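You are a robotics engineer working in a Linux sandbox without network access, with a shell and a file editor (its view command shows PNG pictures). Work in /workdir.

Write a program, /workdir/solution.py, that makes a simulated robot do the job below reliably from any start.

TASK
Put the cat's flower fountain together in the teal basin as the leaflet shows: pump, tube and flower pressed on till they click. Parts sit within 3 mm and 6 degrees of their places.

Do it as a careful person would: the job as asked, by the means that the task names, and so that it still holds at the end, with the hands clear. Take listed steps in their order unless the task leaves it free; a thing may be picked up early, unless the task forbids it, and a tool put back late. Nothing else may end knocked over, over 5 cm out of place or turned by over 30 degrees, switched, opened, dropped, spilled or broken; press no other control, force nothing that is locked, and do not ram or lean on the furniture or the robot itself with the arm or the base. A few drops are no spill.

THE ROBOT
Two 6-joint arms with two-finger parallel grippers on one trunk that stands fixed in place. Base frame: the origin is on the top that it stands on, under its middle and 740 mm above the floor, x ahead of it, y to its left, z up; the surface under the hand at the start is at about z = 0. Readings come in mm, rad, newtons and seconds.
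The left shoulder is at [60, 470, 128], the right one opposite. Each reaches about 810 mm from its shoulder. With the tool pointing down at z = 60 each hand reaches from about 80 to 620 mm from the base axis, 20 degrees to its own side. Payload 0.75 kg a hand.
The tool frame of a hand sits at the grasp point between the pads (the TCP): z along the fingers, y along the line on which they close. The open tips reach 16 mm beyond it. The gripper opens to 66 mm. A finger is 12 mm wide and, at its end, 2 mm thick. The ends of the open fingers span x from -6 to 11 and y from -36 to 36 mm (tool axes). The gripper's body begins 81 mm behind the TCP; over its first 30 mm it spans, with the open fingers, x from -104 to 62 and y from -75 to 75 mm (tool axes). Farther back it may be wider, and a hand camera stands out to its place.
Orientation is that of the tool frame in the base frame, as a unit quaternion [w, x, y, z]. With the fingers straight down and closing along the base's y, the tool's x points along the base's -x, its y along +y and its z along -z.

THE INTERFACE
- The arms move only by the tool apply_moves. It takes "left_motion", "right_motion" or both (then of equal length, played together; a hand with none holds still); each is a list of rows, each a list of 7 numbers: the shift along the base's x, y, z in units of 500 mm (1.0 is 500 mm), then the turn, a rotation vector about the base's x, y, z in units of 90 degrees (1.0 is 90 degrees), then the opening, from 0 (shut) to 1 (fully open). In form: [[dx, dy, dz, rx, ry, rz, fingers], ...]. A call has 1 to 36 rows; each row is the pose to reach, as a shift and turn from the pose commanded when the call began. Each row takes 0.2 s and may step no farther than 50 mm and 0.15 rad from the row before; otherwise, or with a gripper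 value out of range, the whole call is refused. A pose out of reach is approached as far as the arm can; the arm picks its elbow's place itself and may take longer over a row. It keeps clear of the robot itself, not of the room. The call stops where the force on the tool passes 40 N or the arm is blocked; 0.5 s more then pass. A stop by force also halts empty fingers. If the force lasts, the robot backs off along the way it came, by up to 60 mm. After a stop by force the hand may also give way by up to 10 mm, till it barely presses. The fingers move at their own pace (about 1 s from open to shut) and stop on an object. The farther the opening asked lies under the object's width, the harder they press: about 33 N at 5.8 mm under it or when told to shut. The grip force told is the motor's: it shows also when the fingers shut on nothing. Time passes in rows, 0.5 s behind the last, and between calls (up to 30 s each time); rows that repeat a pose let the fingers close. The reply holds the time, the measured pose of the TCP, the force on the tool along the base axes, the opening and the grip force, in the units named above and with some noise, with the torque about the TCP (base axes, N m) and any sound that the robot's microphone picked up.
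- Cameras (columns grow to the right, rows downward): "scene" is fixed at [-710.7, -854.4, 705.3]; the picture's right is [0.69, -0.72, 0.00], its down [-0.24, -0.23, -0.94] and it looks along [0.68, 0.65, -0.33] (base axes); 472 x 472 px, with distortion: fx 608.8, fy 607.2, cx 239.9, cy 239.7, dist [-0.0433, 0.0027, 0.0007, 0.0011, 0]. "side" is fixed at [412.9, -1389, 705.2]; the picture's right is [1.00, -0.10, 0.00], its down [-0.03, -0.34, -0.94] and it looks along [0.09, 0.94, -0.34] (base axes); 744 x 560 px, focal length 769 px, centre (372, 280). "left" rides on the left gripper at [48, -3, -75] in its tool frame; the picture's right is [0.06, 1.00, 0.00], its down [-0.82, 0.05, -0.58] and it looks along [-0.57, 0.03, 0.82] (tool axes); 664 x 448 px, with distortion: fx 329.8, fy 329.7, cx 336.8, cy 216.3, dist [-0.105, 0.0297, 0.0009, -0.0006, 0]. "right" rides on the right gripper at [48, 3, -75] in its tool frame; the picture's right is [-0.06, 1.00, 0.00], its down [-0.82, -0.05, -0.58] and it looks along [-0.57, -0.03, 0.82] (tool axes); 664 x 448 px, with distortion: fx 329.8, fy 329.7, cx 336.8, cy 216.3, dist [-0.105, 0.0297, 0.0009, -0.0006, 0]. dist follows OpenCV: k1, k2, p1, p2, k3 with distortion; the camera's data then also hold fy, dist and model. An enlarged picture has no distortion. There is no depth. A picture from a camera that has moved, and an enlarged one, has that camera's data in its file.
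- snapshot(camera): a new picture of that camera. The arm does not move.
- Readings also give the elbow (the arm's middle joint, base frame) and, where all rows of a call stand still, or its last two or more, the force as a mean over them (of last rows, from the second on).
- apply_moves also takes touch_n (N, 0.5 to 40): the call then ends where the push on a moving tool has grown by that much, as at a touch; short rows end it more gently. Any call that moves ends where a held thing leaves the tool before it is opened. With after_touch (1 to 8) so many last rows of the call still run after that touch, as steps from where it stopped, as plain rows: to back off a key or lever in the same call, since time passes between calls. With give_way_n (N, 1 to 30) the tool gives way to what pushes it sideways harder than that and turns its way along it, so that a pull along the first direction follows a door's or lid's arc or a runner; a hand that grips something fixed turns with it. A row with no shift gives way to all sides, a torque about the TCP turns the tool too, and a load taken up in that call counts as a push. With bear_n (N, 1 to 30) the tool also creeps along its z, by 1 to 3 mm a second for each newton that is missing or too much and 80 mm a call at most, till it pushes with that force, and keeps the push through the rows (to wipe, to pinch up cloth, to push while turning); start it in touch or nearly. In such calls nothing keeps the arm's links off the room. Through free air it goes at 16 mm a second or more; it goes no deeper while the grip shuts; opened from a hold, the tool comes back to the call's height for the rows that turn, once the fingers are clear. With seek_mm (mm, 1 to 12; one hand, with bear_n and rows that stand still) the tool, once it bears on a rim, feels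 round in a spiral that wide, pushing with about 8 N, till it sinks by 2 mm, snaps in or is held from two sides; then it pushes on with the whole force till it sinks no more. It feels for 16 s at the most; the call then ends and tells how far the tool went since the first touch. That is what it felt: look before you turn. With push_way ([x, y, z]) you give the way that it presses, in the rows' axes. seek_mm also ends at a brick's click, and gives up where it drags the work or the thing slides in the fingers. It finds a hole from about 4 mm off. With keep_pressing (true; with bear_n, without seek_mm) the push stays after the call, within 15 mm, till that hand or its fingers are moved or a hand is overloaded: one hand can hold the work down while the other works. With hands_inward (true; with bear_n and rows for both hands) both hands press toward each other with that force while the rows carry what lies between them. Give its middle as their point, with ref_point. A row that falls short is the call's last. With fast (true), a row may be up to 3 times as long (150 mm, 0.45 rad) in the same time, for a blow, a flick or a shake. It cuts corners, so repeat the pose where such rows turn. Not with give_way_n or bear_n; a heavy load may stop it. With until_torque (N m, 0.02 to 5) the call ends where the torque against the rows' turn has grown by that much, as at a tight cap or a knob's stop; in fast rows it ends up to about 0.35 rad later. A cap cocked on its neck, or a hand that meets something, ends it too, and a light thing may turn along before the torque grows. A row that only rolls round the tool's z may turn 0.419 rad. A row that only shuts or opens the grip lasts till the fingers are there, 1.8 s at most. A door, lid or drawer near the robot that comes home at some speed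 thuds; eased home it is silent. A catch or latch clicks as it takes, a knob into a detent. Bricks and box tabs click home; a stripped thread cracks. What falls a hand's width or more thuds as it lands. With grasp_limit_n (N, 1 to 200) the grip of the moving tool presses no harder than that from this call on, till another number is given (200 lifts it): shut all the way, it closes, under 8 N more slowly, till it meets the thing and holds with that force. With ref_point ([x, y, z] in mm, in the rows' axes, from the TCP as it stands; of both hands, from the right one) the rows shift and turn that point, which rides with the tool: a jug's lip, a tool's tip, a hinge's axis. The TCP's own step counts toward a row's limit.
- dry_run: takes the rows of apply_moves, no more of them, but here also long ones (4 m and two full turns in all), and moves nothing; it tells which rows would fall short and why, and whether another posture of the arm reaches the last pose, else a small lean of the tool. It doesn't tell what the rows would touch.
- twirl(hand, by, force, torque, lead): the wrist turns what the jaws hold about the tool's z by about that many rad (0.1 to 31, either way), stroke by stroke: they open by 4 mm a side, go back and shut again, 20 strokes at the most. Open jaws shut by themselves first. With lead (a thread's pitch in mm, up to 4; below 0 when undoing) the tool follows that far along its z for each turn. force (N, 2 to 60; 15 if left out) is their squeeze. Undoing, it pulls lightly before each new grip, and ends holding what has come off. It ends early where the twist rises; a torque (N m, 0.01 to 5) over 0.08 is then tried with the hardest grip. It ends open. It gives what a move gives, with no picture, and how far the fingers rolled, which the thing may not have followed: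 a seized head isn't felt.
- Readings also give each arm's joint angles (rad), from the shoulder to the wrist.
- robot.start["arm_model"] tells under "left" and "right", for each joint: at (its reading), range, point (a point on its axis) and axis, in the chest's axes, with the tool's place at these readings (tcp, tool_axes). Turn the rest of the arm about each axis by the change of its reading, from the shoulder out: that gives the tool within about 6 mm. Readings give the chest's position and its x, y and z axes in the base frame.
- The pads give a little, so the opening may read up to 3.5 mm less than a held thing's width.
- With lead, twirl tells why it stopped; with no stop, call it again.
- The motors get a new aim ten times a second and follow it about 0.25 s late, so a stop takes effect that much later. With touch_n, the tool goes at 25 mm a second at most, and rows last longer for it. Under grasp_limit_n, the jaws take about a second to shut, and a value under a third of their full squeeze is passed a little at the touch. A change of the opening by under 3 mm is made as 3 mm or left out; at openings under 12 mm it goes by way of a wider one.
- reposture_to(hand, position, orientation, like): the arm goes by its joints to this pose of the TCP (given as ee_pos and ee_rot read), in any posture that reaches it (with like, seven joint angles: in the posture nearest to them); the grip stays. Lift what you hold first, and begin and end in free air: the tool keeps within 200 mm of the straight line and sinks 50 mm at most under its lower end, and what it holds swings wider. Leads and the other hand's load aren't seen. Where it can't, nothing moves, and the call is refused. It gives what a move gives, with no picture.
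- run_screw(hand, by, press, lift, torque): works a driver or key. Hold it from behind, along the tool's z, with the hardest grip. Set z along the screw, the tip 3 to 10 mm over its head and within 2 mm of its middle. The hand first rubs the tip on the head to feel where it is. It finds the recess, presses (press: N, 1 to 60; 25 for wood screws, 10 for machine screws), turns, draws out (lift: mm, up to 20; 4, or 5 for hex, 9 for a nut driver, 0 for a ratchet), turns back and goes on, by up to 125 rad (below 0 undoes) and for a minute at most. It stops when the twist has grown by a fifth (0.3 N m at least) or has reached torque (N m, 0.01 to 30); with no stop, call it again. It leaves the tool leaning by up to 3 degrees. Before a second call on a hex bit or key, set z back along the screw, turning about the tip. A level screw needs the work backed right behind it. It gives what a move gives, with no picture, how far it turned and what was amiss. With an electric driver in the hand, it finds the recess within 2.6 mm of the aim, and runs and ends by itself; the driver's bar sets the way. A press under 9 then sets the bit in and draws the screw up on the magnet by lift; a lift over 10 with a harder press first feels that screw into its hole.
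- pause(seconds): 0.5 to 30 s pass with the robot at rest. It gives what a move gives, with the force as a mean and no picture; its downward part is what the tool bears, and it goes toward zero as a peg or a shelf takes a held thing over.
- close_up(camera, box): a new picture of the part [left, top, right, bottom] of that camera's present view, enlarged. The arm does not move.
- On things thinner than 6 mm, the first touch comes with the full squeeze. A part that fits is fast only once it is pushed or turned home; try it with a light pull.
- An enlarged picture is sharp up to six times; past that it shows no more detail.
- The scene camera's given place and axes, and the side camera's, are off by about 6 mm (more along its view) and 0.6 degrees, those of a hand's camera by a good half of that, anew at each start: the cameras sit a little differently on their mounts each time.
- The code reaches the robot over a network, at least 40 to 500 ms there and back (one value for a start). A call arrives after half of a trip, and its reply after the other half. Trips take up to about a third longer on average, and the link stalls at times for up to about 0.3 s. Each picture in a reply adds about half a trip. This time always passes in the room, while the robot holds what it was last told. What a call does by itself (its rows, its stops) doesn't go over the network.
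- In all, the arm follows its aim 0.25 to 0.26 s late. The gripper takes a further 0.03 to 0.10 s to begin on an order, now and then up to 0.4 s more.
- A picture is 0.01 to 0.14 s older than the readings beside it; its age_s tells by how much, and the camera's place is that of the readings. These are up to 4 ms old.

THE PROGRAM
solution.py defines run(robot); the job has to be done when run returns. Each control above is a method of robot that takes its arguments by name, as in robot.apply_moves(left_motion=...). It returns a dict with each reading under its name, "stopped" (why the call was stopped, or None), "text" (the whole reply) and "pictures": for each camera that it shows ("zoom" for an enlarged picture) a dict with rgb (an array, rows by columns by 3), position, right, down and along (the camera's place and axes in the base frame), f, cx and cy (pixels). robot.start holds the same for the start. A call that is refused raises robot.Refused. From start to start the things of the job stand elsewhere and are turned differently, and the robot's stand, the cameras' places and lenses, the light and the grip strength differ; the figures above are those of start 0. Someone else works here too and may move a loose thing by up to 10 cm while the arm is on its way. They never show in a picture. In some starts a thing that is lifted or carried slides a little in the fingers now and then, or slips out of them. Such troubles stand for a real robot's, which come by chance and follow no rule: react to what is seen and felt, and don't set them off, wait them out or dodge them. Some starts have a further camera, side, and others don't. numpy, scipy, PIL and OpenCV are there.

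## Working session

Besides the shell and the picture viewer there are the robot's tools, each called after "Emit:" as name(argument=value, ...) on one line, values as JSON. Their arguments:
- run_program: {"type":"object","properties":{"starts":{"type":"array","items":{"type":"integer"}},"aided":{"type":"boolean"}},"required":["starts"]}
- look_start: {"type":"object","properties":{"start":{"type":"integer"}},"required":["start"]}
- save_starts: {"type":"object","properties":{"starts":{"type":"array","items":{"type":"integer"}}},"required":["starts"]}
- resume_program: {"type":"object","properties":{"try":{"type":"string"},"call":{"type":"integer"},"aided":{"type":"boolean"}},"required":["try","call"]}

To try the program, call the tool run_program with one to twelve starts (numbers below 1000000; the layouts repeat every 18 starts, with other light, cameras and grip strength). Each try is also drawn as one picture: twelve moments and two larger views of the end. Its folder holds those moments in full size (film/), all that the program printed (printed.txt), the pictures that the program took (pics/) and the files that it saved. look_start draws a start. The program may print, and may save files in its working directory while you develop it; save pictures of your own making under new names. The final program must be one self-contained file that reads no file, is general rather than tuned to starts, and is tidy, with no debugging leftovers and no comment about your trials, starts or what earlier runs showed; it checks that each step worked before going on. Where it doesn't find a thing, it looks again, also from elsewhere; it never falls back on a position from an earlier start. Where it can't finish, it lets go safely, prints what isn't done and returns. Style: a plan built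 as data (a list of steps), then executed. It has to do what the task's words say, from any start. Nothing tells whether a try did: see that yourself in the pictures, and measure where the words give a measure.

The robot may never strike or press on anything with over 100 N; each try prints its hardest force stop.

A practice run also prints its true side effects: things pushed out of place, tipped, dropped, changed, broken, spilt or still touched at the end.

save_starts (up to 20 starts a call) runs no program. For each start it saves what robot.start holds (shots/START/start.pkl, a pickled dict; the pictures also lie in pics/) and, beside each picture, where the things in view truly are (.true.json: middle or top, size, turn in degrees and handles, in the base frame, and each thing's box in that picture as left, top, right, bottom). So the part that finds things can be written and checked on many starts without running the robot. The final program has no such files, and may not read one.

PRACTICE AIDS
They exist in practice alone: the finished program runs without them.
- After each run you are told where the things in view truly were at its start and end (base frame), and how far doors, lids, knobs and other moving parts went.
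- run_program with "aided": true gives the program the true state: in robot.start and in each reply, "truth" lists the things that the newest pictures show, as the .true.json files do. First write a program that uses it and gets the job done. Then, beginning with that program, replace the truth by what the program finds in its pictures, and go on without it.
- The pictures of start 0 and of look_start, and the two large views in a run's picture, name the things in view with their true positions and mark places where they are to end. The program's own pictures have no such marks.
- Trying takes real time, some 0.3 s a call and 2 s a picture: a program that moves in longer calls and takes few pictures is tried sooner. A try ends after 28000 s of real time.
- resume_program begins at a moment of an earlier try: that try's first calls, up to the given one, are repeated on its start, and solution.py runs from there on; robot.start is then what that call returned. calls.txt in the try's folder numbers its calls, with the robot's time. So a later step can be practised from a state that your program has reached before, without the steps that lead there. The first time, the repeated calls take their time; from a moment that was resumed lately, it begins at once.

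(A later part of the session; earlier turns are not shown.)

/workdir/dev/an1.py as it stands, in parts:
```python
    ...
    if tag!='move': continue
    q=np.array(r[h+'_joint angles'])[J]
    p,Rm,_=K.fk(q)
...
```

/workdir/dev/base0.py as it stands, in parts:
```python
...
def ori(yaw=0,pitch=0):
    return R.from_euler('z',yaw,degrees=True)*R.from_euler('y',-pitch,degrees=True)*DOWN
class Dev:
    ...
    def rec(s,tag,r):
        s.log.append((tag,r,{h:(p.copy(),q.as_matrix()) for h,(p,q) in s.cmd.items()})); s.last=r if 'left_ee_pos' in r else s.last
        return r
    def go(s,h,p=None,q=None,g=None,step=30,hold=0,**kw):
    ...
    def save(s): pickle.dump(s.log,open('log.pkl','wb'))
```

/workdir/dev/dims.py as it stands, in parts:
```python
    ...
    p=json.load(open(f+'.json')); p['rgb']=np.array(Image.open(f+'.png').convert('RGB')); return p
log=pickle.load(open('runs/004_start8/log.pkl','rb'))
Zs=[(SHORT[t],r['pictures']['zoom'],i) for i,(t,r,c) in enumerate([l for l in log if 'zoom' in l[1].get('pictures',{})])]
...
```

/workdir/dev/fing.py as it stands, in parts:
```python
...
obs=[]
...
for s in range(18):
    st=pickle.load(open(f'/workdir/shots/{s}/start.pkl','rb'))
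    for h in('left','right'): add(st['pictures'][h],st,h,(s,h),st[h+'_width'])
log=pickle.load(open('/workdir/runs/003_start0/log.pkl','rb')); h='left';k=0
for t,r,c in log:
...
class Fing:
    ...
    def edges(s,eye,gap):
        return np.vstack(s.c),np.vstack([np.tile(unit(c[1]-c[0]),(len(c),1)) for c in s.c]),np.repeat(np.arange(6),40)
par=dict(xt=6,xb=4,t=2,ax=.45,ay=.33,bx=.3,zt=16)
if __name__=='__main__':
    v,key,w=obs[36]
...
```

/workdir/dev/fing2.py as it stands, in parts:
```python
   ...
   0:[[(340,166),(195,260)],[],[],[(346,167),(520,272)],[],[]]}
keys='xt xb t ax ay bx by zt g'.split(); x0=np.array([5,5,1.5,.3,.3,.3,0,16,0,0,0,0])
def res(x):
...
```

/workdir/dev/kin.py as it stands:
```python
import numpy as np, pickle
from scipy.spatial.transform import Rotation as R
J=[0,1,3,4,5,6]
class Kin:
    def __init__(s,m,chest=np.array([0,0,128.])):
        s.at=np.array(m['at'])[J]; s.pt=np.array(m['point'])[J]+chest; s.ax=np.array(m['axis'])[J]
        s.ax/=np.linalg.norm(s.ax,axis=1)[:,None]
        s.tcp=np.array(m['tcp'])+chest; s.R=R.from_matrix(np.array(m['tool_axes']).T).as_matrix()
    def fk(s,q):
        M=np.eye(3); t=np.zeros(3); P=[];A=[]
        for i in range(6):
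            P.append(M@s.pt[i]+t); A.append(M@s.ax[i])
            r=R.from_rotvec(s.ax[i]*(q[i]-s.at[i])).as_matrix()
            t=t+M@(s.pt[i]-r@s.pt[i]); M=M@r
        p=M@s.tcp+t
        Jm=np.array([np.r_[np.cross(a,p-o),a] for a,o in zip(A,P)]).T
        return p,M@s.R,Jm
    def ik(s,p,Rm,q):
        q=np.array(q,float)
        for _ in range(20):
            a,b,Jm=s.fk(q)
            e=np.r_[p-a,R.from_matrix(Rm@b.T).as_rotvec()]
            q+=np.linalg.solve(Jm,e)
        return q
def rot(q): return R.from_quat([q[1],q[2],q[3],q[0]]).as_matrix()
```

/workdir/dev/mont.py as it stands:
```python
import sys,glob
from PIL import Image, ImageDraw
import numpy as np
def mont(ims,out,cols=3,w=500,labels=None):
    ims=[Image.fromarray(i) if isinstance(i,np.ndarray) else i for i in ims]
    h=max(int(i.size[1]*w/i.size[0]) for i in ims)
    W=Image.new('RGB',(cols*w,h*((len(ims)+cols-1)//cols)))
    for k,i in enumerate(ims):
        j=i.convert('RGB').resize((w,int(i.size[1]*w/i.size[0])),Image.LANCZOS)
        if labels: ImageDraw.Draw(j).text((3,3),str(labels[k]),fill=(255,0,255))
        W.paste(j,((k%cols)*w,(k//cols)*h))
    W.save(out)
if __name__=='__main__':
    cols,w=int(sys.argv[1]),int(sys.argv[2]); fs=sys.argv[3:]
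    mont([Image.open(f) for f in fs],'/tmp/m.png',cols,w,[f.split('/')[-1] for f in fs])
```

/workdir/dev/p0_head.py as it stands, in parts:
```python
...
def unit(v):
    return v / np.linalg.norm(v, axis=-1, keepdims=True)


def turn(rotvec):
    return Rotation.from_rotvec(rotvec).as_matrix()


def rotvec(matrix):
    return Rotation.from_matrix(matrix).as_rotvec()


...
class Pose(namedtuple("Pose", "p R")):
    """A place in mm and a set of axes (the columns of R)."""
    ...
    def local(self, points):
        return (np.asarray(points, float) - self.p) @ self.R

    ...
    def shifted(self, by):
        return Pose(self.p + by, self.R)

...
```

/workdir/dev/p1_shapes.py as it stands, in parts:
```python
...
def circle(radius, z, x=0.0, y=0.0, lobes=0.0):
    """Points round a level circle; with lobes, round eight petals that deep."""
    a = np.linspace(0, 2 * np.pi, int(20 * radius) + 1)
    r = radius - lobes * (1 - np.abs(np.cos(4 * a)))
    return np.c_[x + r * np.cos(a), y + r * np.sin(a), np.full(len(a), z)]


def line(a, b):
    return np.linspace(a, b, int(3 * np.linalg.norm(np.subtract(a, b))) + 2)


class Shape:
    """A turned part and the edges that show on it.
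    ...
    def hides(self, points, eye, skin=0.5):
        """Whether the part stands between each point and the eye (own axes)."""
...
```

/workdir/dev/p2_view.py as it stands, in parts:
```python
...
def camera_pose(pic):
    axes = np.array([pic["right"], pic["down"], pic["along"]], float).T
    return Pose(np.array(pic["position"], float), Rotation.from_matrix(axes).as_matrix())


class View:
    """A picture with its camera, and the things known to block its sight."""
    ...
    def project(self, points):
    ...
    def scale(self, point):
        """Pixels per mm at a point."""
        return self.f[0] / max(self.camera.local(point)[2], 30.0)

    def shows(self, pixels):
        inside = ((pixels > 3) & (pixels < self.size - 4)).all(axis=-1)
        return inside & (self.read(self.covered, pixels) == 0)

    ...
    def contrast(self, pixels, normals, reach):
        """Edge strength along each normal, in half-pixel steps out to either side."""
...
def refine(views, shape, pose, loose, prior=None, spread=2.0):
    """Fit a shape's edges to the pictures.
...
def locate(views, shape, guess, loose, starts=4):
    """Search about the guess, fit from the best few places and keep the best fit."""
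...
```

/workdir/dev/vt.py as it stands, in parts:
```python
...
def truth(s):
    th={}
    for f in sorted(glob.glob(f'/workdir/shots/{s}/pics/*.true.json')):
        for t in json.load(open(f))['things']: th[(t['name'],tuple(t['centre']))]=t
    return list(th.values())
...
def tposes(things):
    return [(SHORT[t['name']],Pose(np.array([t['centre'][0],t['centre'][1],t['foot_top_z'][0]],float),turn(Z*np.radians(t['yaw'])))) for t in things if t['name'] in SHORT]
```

View /tmp/m.png

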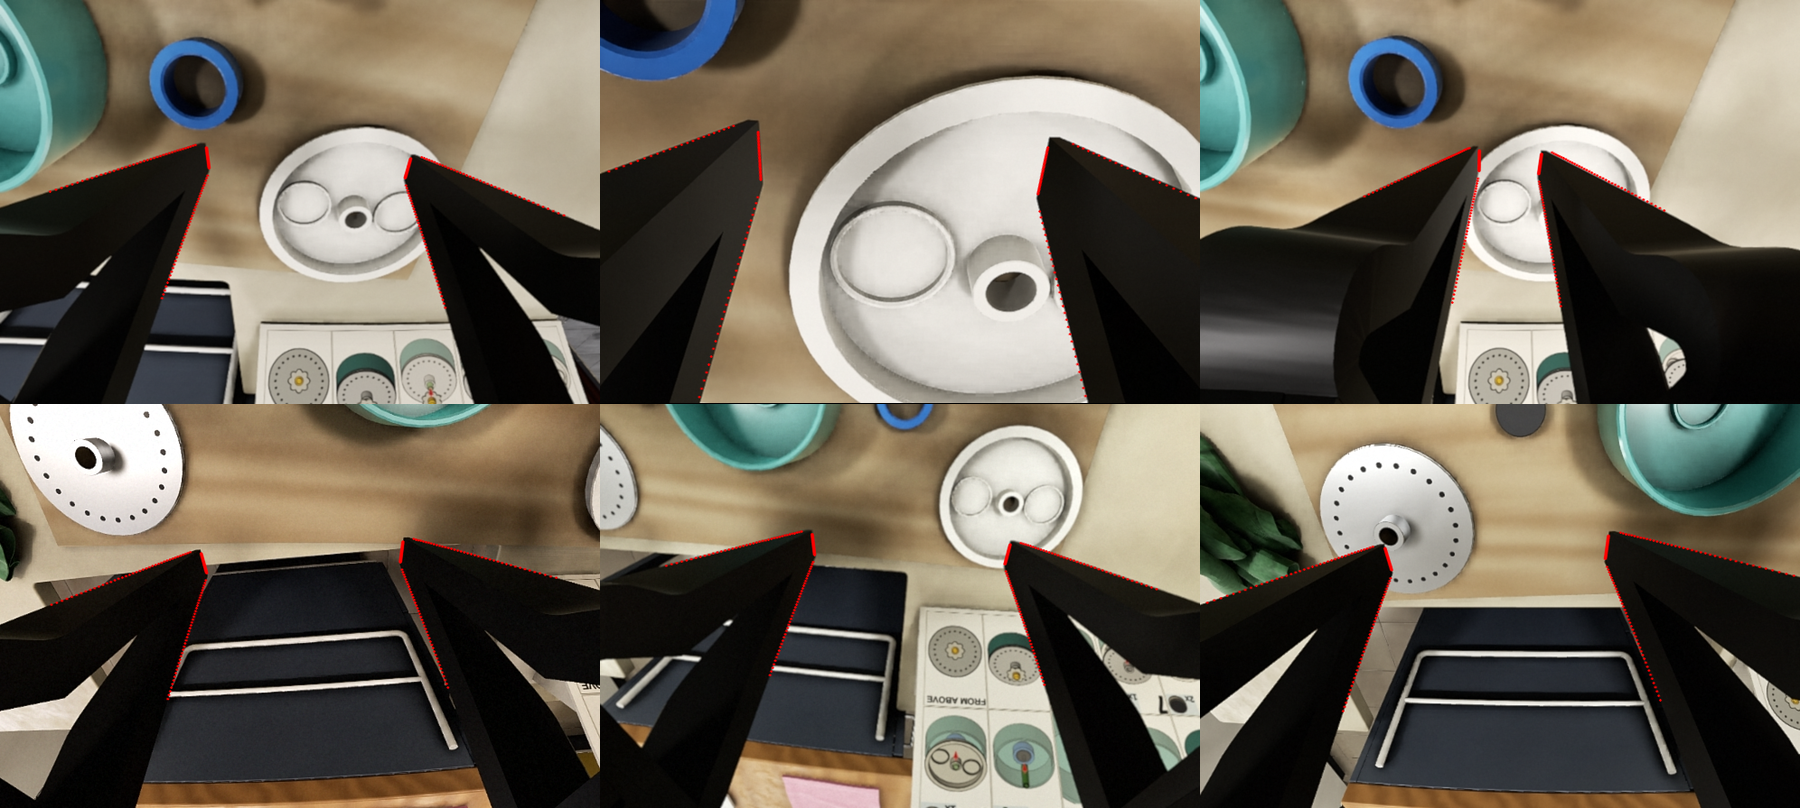

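```bash
cd /workdir/dev; cat > fing3.py <<'E'
from fing import *
# rays of silhouette lines at three openings -> 3D lines (camera frame of that start)
def lines(v,w):
    g=cv2.GaussianBlur(v.rgb.astype(np.float32).max(2),(0,0),.6); out={}
    def cross(p):  # first bright->dark crossing
        i=np.argmax(p<62)
        if i<4: return None
        hi,lo=p[i-4],p[min(i+3,len(p)-1)]; th=np.sqrt((hi+25)*(lo+25))-25
        for k in range(i-4,i+3):
            if p[k]>=th>p[k+1]: return k+(p[k]-th)/(p[k]-p[k+1])
    return g,cross
class Fing2(Fing):
    def __init__(s,w,xt,xb,t,ax,ay,bx,by,zt,g):
        s.c=[]
        for sg in(-1,1):
            m=np.array([1,sg,1]); o=np.array([0,w/2+g,0])
            P1=np.array([xt,t,zt]);P2=np.array([xt,0,zt]);P3=np.array([-xb,0,zt])
            for a,b in((P1+[ax,ay,-1],P1+np.array([ax,ay,-1])*36),(P2-[1,0,0],P3+[1,0,0]),(P3+np.array([-bx,by,-1])*2,P3+np.array([-bx,by,-1])*45)): s.c.append(np.linspace((a+o)*m,(b+o)*m,40))
keys='xt xb t ax ay bx by zt g'.split()
par=dict(xt=7.4,xb=2.2,t=2.6,ax=.207,ay=.419,bx=.362,by=.1,zt=16,g=0)
I=Pose(np.zeros(3),np.eye(3)); loose=np.array([3,3,3,.3,.3,.3])
best=None
for name,ids in(('left',(36,37,38,39,40,41)),('right',(42,43,44,45,46,47))):
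    pts=[]
    for i in ids:
        v,key,w=obs[i]; f=locate([v],Fing2(w,**par),I,loose); pose=f.pose
        own,tg,num=Fing2(w,**par).edges(0,0); px=v.project(pose.at(own)); al=v.project(pose.at(own+.05*tg))-px; nr=unit(np.c_[al[:,1],-al[:,0]]); ok=v.shows(px)
        steps,stg=v.contrast(px,nr,int(7*v.f[0]/330)); j=stg.argmax(1); q=px+nr*steps[j][:,None]; ok&=stg.max(1)>15
        pts.append((w,v.ray(q[ok]),num[ok],v.camera.p))
    def res(x):
        out=[]
        for w,rays,num,C in pts:
            F=Fing2(w,*x[:9]); P=Pose(x[9:12],turn(np.radians(x[12:])))
            N=np.array([unit(np.cross(P.at(c[0])-C,P.at(c[-1])-C)) for c in F.c]); out.append((rays*N[num]).sum(1)*330)
        return np.r_[np.concatenate(out),(x-x0)/np.array([.1,3,2,1,1,1,.2,.1,.5,3,3,3,.1,.1,.1])]
    x0=np.r_[list(par.values()),np.zeros(6)]
    r=least_squares(res,x0,loss='cauchy',f_scale=.5); print(name,dict(zip(keys,r.x[:9].round(3).tolist())),r.x[9:],np.median(np.abs(r.fun)),np.mean(np.abs(r.fun)>1))
E
python3 fing3.py
```

```text
left {'xt': 7.399, 'xb': 1.997, 't': 2.993, 'ax': 0.203, 'ay': 0.432, 'bx': 0.389, 'by': 0.117, 'zt': 16.0, 'g': -0.223} [-1.24  1.39 -6.31  0.13 -0.   -0.02] 0.43065137276930693 0.19568690095846644
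right {'xt': 7.401, 'xb': 2.528, 't': 1.915, 'ax': 0.198, 'ay': 0.443, 'bx': 0.359, 'by': 0.101, 'zt': 16.001, 'g': 0.109} [ 0.62  2.37  1.03 -0.1   0.   -0.02] 0.15458775691305 0.0031397174254317113
```

```bash
cd /workdir; cat >> dev/p1_shapes.py <<'E'

RING = 42.5   # how far the dish's two pod rings lie from its middle
SHAPES = {
    "basin": Shape(
        [(0, 0), (80, 0), (80, 60.5), (78.5, 62), (75.5, 62), (74, 60.5), (74, 3.7), (22.7, 3.7),
         (22.7, 10.3), (20.8, 10.3), (19.5, 9), (19.5, 3.7), (0, 3.7)],
        [circle(80, 0), circle(80, 60.5), circle(74, 60.5), circle(74, 3.7), circle(22.7, 10.3),
         circle(20.8, 10.3), circle(19.5, 9), circle(19.5, 3.7)],
        [(80, 0, 60.5)]),
    "pump": Shape(
        [(0, 0), (18.2, 0), (19, 0.8), (19, 28.5), (17.5, 30), (5, 30), (5, 42.5), (3.5, 44), (0, 44)],
        [circle(19, 0.8), circle(19, 28.5), circle(5, 42.5)]
        + [circle(19.1, z + side) for z in (11.5, 15.5, 19.5) for side in (-0.8, 0.8)],
        [(19, 0.8, 28.5), (5, 30, 42.5)]),
    "collar": Shape(
        [(21.2, 0), (28, 0), (28, 21.5), (27.5, 22), (21.2, 22), (19.7, 20.5), (19.7, 1.5), (21.2, 0)],
        [circle(28, 0), circle(28, 21.5), circle(21.2, 22), circle(19.7, 20.5), circle(19.7, 1.5)],
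        [(28, 0, 21.5)]),
    "tube": Shape(
        [(5.35, 0), (8.5, 0), (8.5, 67), (7.5, 68), (6.2, 68), (5.35, 67.2), (5.35, 0)],
        [circle(8.5, 0), circle(8.5, 67), circle(5.35, 67.2)],
        [(8.5, 0, 67)]),
    "dish": Shape(
        [(9.2, 0), (72.3, 0), (72.3, 16), (80, 16), (80, 18.3), (69.4, 18.3), (69.4, 3), (13.9, 3),
         (13.9, 20), (9.2, 20), (9.2, 0)],
        [circle(80, 18.3), circle(69.4, 18.3), circle(69.4, 3), circle(72.3, 0), circle(13.9, 20),
         circle(9.2, 20)] + [circle(r, 6, x) for x in (-RING, RING) for r in (21.2, 23.7)],
        [(13.9, 3, 20), (72.3, 0, 16)], repeat=2),
    "pod": Shape(
        [(0, 0), (19.3, 0), (20, 0.7), (20, 13), (19, 14), (0, 14)],
        [circle(20, 0.7), circle(20, 3.8), circle(20, 10), circle(20, 13)],
        [(20, 0.7, 13)]),
    "disc": Shape(
        [(9.4, 0), (69, 0), (69, 3), (80, 3), (80, 5.6), (79.3, 6.2), (14.9, 6.2), (14.9, 26), (9.4, 26),
         (9.4, 0)],
        [circle(80, 5.6), circle(14.9, 26), circle(9.4, 26)]
        + [circle(2.6, 6.2, 63 * np.cos(a), 63 * np.sin(a)) for a in np.arange(24) * np.pi / 12],
        [(14.9, 6.2, 26)], repeat=24),
    "flower": Shape(
        [(8.7, 0), (13, 0), (13, 15), (25, 15), (23, 17.9), (11, 17.9), (11, 27.8), (7, 32), (0, 32)],
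        [circle(11, 17.9), circle(11, 27.8), circle(7.05, 32), circle(29.2, 15.8, lobes=6.3),
         circle(28.2, 17.9, lobes=6.05)],
        [(11, 17.9, 27.8)], repeat=8),
}

TIP = np.array([2.5, 0.0, 16.0])   # the middle between the fingertips, in tool axes


class Fingers:
    """The two fingers as the hand's own camera sees them, at a given opening."""

    def __init__(self, width):
        outer, top, under = np.array([(7.4, 1.9, 16), (7.4, 0, 16), (-2.5, 0, 16)])
        back, belly = np.array([(0.198, 0.443, -1), (-0.359, 0.101, -1)])
        lines = [line(outer + back, outer + 36 * back), line(top - X, under + X),
                 line(under + 2 * belly, under + 40 * belly)]
        knuckle, root = outer + 40 * back, under + 75 * belly
        corners = [under, top, outer, knuckle, knuckle + (3, 20, 0), knuckle + (3, 90, 0), root + 110 * Y, root]
        border = np.vstack([np.linspace(a, b, 12) for a, b in zip(corners, corners[1:] + corners[:1])])
        sides = [np.array([1, side, 1]) for side in (-1, 1)]
        self.curves = [(c + Y * width / 2) * side for side in sides for c in lines]
        self.borders = [(border + Y * width / 2) * side for side in sides]

    def edges(self, eye, gap):
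        picks = [c[::2] for c in self.curves]
        return (np.vstack(picks), np.vstack([np.tile(unit(c[1] - c[0]), (len(c), 1)) for c in picks]),
                np.concatenate([np.full(len(c), i) for i, c in enumerate(picks)]))

    def cover(self, view, tool):
        """Mark the part of the picture that the fingers fill."""
        margin = int(4 + 2.0 * view.scale(tool.p))
        for border in self.borders:
            polygon = [np.clip(view.project(tool.at(border)), -20000, 20000).astype(np.int32)]
            cv2.fillPoly(view.covered, polygon, 1)
            cv2.polylines(view.covered, polygon, True, 1, margin)

E
cat > dev/an3.py <<'E'
from vt import *
from kin import rot,Kin,J
class Rig:
    def __init__(s,items): s.items=items
    def edges(s,eye,gap):
        P=[];T=[];N=[];o=0
        for i,(n,p) in enumerate(s.items):
            a,t,k=SHAPES[n].edges(p.local(eye),gap); a=p.at(a); ok=np.ones(len(a),bool)
            for j,(m,q) in enumerate(s.items):
                if j!=i and m=='basin': ok&=~SHAPES[m].hides(q.local(a),q.local(eye))
            P.append(a[ok]);T.append((t@p.R.T)[ok]);N.append(k[ok]+100*i)
        return np.vstack(P),np.vstack(T),np.concatenate(N)
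def mounts(st):
    M={}
    for h in('left','right'):
        tool=Pose(np.array(st[h+'_ee_pos']),rot(st[h+'_ee_rot'])); nom=tool.inv()*camera_pose(st['pictures'][h])
        f=locate([View(st['pictures'][h],nom)],Fingers(st[h+'_width']),Pose(np.zeros(3),np.eye(3)),np.array([3,2.5,3.5,.2,.2,.2]))
        M[h]=(nom,f.pose.inv()*nom); print(h,f.pose.p,f.score)
    return M
if __name__=='__main__':
  out=[]
  for run,s in(('003_start0',0),('004_start8',8)):
    st=pickle.load(open(f'/workdir/shots/{s}/start.pkl','rb')); log=pickle.load(open(f'/workdir/runs/{run}/log.pkl','rb')); M=mounts(st)
    items=tposes(truth(s)); ims=[]
    for t,r,c in log:
        if t=='move': last=r; continue
        h=list(r['pictures'])[0]
        if h=='zoom' or t=='fing': continue
        tool=camera_pose(r['pictures'][h])*M[h][0].inv(); v=View(r['pictures'][h],tool*M[h][1]); Fingers(66).cover(v,tool)
        o=tool.p*[1,1,0]; rig=Rig([(n,p.shifted(-o)) for n,p in items]); g=Pose(o,np.eye(3))
        f=locate([v],rig,g,np.array([6,6,5,3,3,3.]),starts=3); f=refine([v],rig,f.pose,np.array([20,20,20,9,9,9.]),g)
        true=g*f.pose.inv()*tool
        print(h,tool.p.round(0),'dp',true.p-tool.p,'drot',np.degrees(rotvec(true.R@tool.R.T)),'%.2f'%f.score)
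        out.append((s,h,np.array(last[h+'_joint angles'])[J],tool,true,f.score))
  pickle.dump([(a,b,c,tuple(d),tuple(e),f) for a,b,c,d,e,f in out],open('/tmp/err.pkl','wb'))
E
time python3 dev/an3.py
```

```text
left [-1.2   1.81 -5.85] 0.973821488108198
right [1.06 1.99 0.55] 0.9851656909015856
left [194. 106. 258.] dp [ 0.95 13.82  3.68] drot [0.63 1.02 0.41] 0.57
left [196.  42. 261.] dp [-0.68 15.37  8.21] drot [0.1  0.81 0.28] 0.45
left [196. -18. 261.] dp [-5.55 13.9   7.73] drot [ 0.28 -0.9   0.14] 0.40
left [197. -21. 192.] dp [3.95 9.38 0.83] drot [1.96 1.   0.25] 0.63
left [224. -20. 152.] dp [3.35 9.33 0.62] drot [1.81 0.9  0.35] 0.66
left [252. -20. 123.] dp [3.4  9.18 1.02] drot [1.79 1.24 0.46] 0.65
left [252. -19.  93.] dp [3.27 8.94 0.99] drot [1.77 1.18 0.41] 0.64
left [251. -18.  63.] dp [ 2.99  9.07 -3.11] drot [1.81 1.23 1.96] 0.61
left [250. -14.  76.] dp [ 2.81  9.47 -4.54] drot [1.16 0.19 0.36] 0.52
left [250. -15. 105.] dp [3.42 8.79 1.17] drot [1.79 1.29 0.47] 0.65
left [251.  18. 142.] dp [3.06 9.8  0.9 ] drot [1.77 1.12 0.26] 0.67
left [252.  39. 163.] dp [ 4.45 11.92 -6.53] drot [0.76 1.8  0.39] 0.56
left [254. 162. 171.] dp [ 2.    7.62 -0.66] drot [ 1.43  2.17 -0.23] 0.66
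left [313.  98. 261.] dp [1.86 8.93 4.01] drot [ 1.38  1.36 -0.53] 0.69
left [195. 210. 203.] dp [2.83 8.95 1.57] drot [1.74 1.86 0.21] 0.64
right [ 196. -153.  261.] dp [-0.73 -3.65  1.69] drot [-0.44  0.9   0.5 ] 0.71
right [196. -83. 259.] dp [-0.61 -3.78  2.15] drot [-0.52  0.75  0.47] 0.71
right [197. -22. 260.] dp [-0.14 -4.39  1.79] drot [-0.5   0.78  0.56] 0.71
right [197. -20. 192.] dp [ 0.17 -3.93  2.17] drot [-0.44  0.83  0.43] 0.69
right [223. -20. 154.] dp [-0.44 -3.54  1.95] drot [-0.43  0.69  0.35] 0.72
right [251. -19. 125.] dp [-0.32 -3.46  1.77] drot [-0.38  0.61  0.32] 0.68
right [251. -20.  95.] dp [ 1.64 -3.81  1.08] drot [0.13 2.86 0.02] 0.57
right [251. -21.  65.] dp [ 1.7   0.12 -2.8 ] drot [-1.93  1.54 -1.18] 0.53
right [249. -24.  78.] dp [ 0.17 -5.53  0.16] drot [ 0.59 -0.13 -0.05] 0.49
right [250. -22. 108.] dp [-0.28 -3.56  1.8 ] drot [-0.38  0.59  0.37] 0.67
right [251. -59. 145.] dp [ 1.09 -3.59  2.28] drot [-0.25  1.19  0.24] 0.69
right [252. -77. 166.] dp [ 1.32 -3.55  2.15] drot [-0.28  1.25  0.24] 0.70
right [ 252. -200.  170.] dp [ 0.92 -1.95  1.76] drot [0.11 1.21 0.53] 0.71
right [ 313. -139.  261.] dp [-1.48 -2.44  4.01] drot [0.1  0.69 0.86] 0.70
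right [ 196. -247.  203.] dp [-0.36 -3.14  1.56] drot [-0.19  1.07  0.47] 0.70
left [ 0.88 -2.32 -3.06] 0.9791584330988722
right [ 0.91  0.24 -1.52] 0.9553878377012042
left [366. 250. 138.] dp [-0.26  0.73 -0.17] drot [-0.45  0.72  2.4 ] 0.83
left [316. 248. 121.] dp [-0.75  3.12  0.02] drot [-0.34  0.71 -0.35] 0.70
left [402. 249. 137.] dp [-0.92  0.87  1.07] drot [-0.    0.24  2.47] 0.81
left [202. 171. 151.] dp [-1.04  0.77  1.08] drot [0.27 1.09 2.16] 0.66
left [152. 171. 122.] dp [-2.35  2.47  0.7 ] drot [-0.    0.79  2.13] 0.72
left [237. 174. 135.] dp [-0.11  1.94 -2.85] drot [0.79 0.3  1.46] 0.57
left [191. 102. 131.] dp [-5.78  2.24 -4.97] drot [-0.02 -1.54  1.82] 0.51
left [172.  98. 122.] dp [-1.13  0.53 -0.46] drot [0.78 1.02 2.29] 0.66
left [226. 101. 136.] dp [-10.17   5.95  -2.1 ] drot [-2.17 -3.47  1.68] 0.49
left [273. 122. 128.] dp [-3.15 -0.91 -0.59] drot [ 0.89 -0.3   1.89] 0.53
left [222. 121. 120.] dp [-0.69  1.2   2.44] drot [0.73 1.85 1.7 ] 0.60
left [308. 124. 135.] dp [-1.88  2.27  1.32] drot [0.09 0.78 1.31] 0.52
left [263. -20. 128.] dp [-1.66 -0.68  1.53] drot [-0.17  1.47  1.51] 0.52
left [215. -24. 110.] dp [ 0.31  1.77 -4.83] drot [0.12 1.09 1.31] 0.55
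left [294. -21. 131.] dp [-1.48 -0.05  2.01] drot [0.15 0.55 1.42] 0.55
right [ 363. -297.  130.] dp [-1.9  -0.22  3.13] drot [-0.31  0.12  1.16] 0.81
right [ 314. -300.  120.] dp [-1.65  0.17  1.12] drot [-0.62  0.04  0.77] 0.73
right [ 401. -299.  137.] dp [0.38 0.71 4.31] drot [-0.13  0.62  0.94] 0.85
right [ 201. -238.  133.] dp [-0.97 -1.56 -0.06] drot [-0.39 -0.05  0.95] 0.70
right [ 151. -237.  123.] dp [-0.64 -1.31 -0.06] drot [-0.69 -0.08  0.92] 0.69
right [ 239. -239.  136.] dp [-0.19 -0.24  1.73] drot [-0.37  0.36  1.14] 0.72
right [ 189. -150.  132.] dp [-0.34 -1.68 -0.05] drot [-0.43  0.11  0.79] 0.71
right [ 171. -148.  121.] dp [-0.71 -1.92  0.13] drot [-0.37 -0.01  0.87] 0.73
right [ 228. -152.  136.] dp [-0.51 -0.88  0.98] drot [-0.29  0.17  0.75] 0.68
real	0m25.702s
user	0m25.351s
sys	0m0.559s
```

```bash
cd /workdir
cat dev/kin.py | grep -v '^def rot' > /tmp/k.py
cat > dev/exp3.py <<'E'
def run(robot):
    d=Dev(robot); h='left'
    d.go('right',[300,-300,250],ori())
    K=Kin(robot.start['arm_model'][h])
    def raw(rows,**kw):
        r=robot.apply_moves(**{h+'_motion':[[float(v) for v in x] for x in rows]},**kw); d.rec('raw',r); return r
    def show(tag,r,p0):
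        print(tag,'dp',(np.array(r[h+'_ee_pos'])-p0).round(1),'rot',np.degrees((rot(r[h+'_ee_rot'])*ori().inv()).as_rotvec()).round(1),'F',r[h+'_contact_force'],'t',r['time_s'],r['stopped'],{k:v for k,v in r.items() if not k.startswith(('left_','right_','chest','left j','truth','text','pictures','stopped','time_s'))})
    for T in (np.array([254,-19,110.]),np.array([189,108,130.])):
        d.go(h,T+[0,0,60],ori())
        rad=T-[60,470,0]; rad[2]=0; rad/=np.linalg.norm(rad); tan=np.array([-rad[1],rad[0],0])
        for name,off,n in (('slant',tan*10+[0,0,30],3),('slant slow',tan*10+[0,0,30],8),('slant+rad',tan*10-rad*8+[0,0,30],5)):
            aim=T.copy()
            for k in range(6):
                rows=[list((aim+off-d.cmd[h][0])*f/500)+[0,0,0,1] for f in (.5,1,1)]+[list((aim+off*(1-i/n)-d.cmd[h][0])/500)+[0,0,0,1] for i in range(1,n+1)]
                r=raw(rows); d.cmd[h]=(aim.copy(),ori()); show(name,r,T); aim=aim+T-np.array(r[h+'_ee_pos'])
            for k in range(3):
                r=raw([[0,0,-2/500,0,0,0,1],[0,0,-4/500,0,0,0,1]]); d.cmd[h]=(d.cmd[h][0]-[0,0,4],ori()); show('   down',r,T)
    # pressing on the board
    d.go(h,[380,0,140]); T=np.array([380,40,40.])
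    for mode in range(3):
        d.go(h,T+[0,0,40],g=0,hold=4); r=d.go(h,T); p0=np.array(r[h+'_ee_pos'])
        r=raw([[0,0,-4*i/500,0,0,0,0] for i in range(1,13)],touch_n=3); show('touch',r,p0); print(r['text'].split('time_s')[0])
        r=raw([[0,0,0,0,0,0,0]]*3); show('still',r,p0)
        if mode==0:
            for k in range(10):
                r=raw([[0,0,-5/500,0,0,0,0],[0,0,-10/500,0,0,0,0]]); show('push',r,p0)
            for k in range(10):
                r=raw([[0,0,5/500,0,0,0,0],[0,0,10/500,0,0,0,0]]); show('back',r,p0)
        if mode==1:
            for f in (10,20,30):
                r=raw([[0,0,0,0,0,0,0]]*15,bear_n=f); show('bear%d'%f,r,p0); print(r['text'].split('time_s')[0])
                r=raw([[0,0,0,0,0,0,0]]*3); show('still',r,p0)
        if mode==2:
            r=raw([[0,0,0,0,0,0,0]]*10,bear_n=15,seek_mm=4); show('seek',r,p0); print(r['text'])
            r=raw([[0,0,0,0,0,0,0]]*3); show('still',r,p0)
        for k in range(4):
            r=raw([[0,0,10/500,0,0,0,0]]); show('up',r,p0)
        d.cmd[h]=(np.array(r[h+'_ee_pos']),ori())
    d.save()
E
cat /tmp/k.py dev/base0.py dev/exp3.py > solution.py
```

```text
(no output)
```

Emit:
run_program(starts=[0])

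```text
start 0: the program ran to its end; ended at 191 s after 110 calls; force stops 1, the hardest at 44 N; side effects: none; picture: runs/005_start0/film.png
truly, at the start (base frame, mm): fountain basin middle [254.0, -19.0, 39.0], turned -94.0 degrees; foam collar middle [272.0, 125.0, 19.0], turned -94.0 degrees; filter dish middle [374.0, 245.0, 18.0], turned -94.0 degrees; charcoal pod middle [171.0, -135.0, 15.0], turned -94.0 degrees; charcoal pod middle [248.0, -161.0, 15.0], turned -94.0 degrees; drinking disc middle [334.0, -298.0, 21.0], turned -94.0 degrees; fountain pump middle [189.0, 108.0, 30.0], turned -94.0 degrees; riser tube middle [206.0, 180.0, 42.0], turned -94.0 degrees; flower spout middle [176.0, -226.0, 24.0], turned -94.0 degrees; flower fountain board middle [296.0, -22.0, 12.0], turned -94.0 degrees; green t-shirt middle [361.0, -502.0, 32.0], its own corners (two of the hem, then the upper outer ends) [[365.0, -581.0, 1.0], [357.0, -509.0, 1.0], [459.0, -453.0, 1.0], [284.0, -557.0, 1.0]], the middle of its top edge [383.0, -418.0, 5.0], 20% lying open; flower fountain leaflet middle [658.0, 369.0, 133.0], turned -90.0 degrees
truly, at the end (base frame, mm): fountain basin middle [254.0, -20.0, 39.0], turned -94.0 degrees; foam collar middle [272.0, 125.0, 19.0], turned -94.0 degrees; filter dish middle [374.0, 244.0, 18.0], turned -94.0 degrees; charcoal pod middle [172.0, -136.0, 15.0], turned -94.0 degrees; charcoal pod middle [248.0, -161.0, 15.0], turned -94.0 degrees; drinking disc middle [334.0, -298.0, 21.0], turned -94.0 degrees; fountain pump middle [190.0, 108.0, 30.0], turned -94.0 degrees; riser tube middle [206.0, 180.0, 42.0], turned -94.0 degrees; flower spout middle [176.0, -226.0, 24.0], turned -94.0 degrees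; flower fountain board middle [296.0, -23.0, 12.0], turned -94.0 degrees; green t-shirt middle [361.0, -502.0, 32.0], its own corners (two of the hem, then the upper outer ends) [[365.0, -581.0, 1.0], [357.0, -509.0, 1.0], [459.0, -453.0, 1.0], [284.0, -557.0, 1.0]], the middle of its top edge [383.0, -418.0, 5.0], 20% lying open; flower fountain leaflet middle [658.0, 369.0, 133.0], turned -90.0 degrees
far': '1, the hardest at 44 N'}
up dp [  0.7  -1.4 -37.9] rot [-3.7 -2.8  0. ] F [-2.0, 3.1, 0.8] t 162.4 None {'stops so far': '1, the hardest at 44 N'}
left cmd [380.  40.  80.] err [ -2.2   1.3 -14.4] rot [-2.4 -1.9 -0.1] F [0.2, -0.8, -0.6] w 0.0 None
left cmd [380.  40.  40.] err [ 1.1 -2.5  5. ] rot [-4.2 -3.2 -0.1] F [0.5, -1.1, 1.5] w 0.0 None
touch dp [  0.2   0.1 -20.2] rot [-4.2 -3.2 -0.1] F [-1.1, 0.0, 1.6] t 167.3 stopped in row 7 (left hand): the force on the tool changed by as much as was asked; the commanded pose now lies on the row's line, as far along as the tool got {'stops so far': '1, the hardest at 44 N'}

still dp [  0.2   0.5 -20.2] rot [-4.1 -3.3 -0.1] F [-0.3, 0.5, 0.0] t 168.5 None {'stops so far': '1, the hardest at 44 N'}
seek dp [  0.2  -1.8 -20.3] rot [-4.8 -4.   0.5] F [-4.2, 6.7, 11.3] t 186.2 None {'the left tool went since the first touch': [-1.5, 0.2, 0.1], 'stops so far': '1, the hardest at 44 N'}
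time_s: 186.2
left_ee_pos: [381.3, 35.7, 24.7]
left_ee_rot: [0.035, -0.004, 0.998, -0.042]
left_contact_force: [-4.2, 6.7, 11.3]
left_mean force: [-0.08, 0.26, 8.87]
left_torque: [0.06, 0.1, 0.01]
left_width: 0.3
left_finger_force: 1.5
left_joint angles: [0.935, 0.682, 0.0, 1.229, -0.007, 1.121, 0.946]
left_elbow: [200.0, 280.8, 323.1]
right_ee_pos: [299.2, -301.8, 252.9]
right_ee_rot: [-0.001, -0.001, 1.0, 0.004]
right_contact_force: [0.3, -0.1, -0.3]
right_mean force: [-0.02, 0.04, 0.04]
right_torque: [0.01, 0.0, -0.01]
right_width: 65.9
right_finger_force: 0.1
right_joint angles: [0.609, -0.22, 0.0, 1.728, 0.007, 1.632, 0.606]
right_elbow: [54.1, -474.2, 434.1]
left joints allow a turn about the tool's z of: [4.014, -2.094]
the left tool went since the first touch: [-1.5, 0.2, 0.1]
chest position: [-0.1, 0.1, 127.9]
chest axes: [[1.0, 0.0, 0.0001], [0.0, 1.0, 0.0], [-0.0001, 0.0, 1.0]]
stops so far: 1, the hardest at 44 N
still dp [  0.3  -2.  -20.4] rot [-4.8 -4.   0.5] F [-4.2, 7.0, 10.5] t 187.4 None {'stops so far': '1, the hardest at 44 N'}
up dp [ -0.5  -0.5 -20.3] rot [-4.5 -3.7  0.5] F [-1.4, 2.9, 2.4] t 188.2 None {'stops so far': '1, the hardest at 44 N'}
up dp [ -2.5   1.6 -17.6] rot [-3.6 -3.1  0.3] F [-2.1, 2.5, -0.5] t 189.0 None {'stops so far': '1, the hardest at 44 N'}
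up dp [ -2.3   0.7 -11.2] rot [-3.3 -3.   0.3] F [-0.7, 2.0, -1.7] t 189.8 None {'stops so far': '1, the hardest at 44 N'}
up dp [-2.3  0.4 -5.3] rot [-2.9 -2.6  0.3] F [0.2, 0.8, -1.2] t 190.6 None {'stops so far': '1, the hardest at 44 N'}
```

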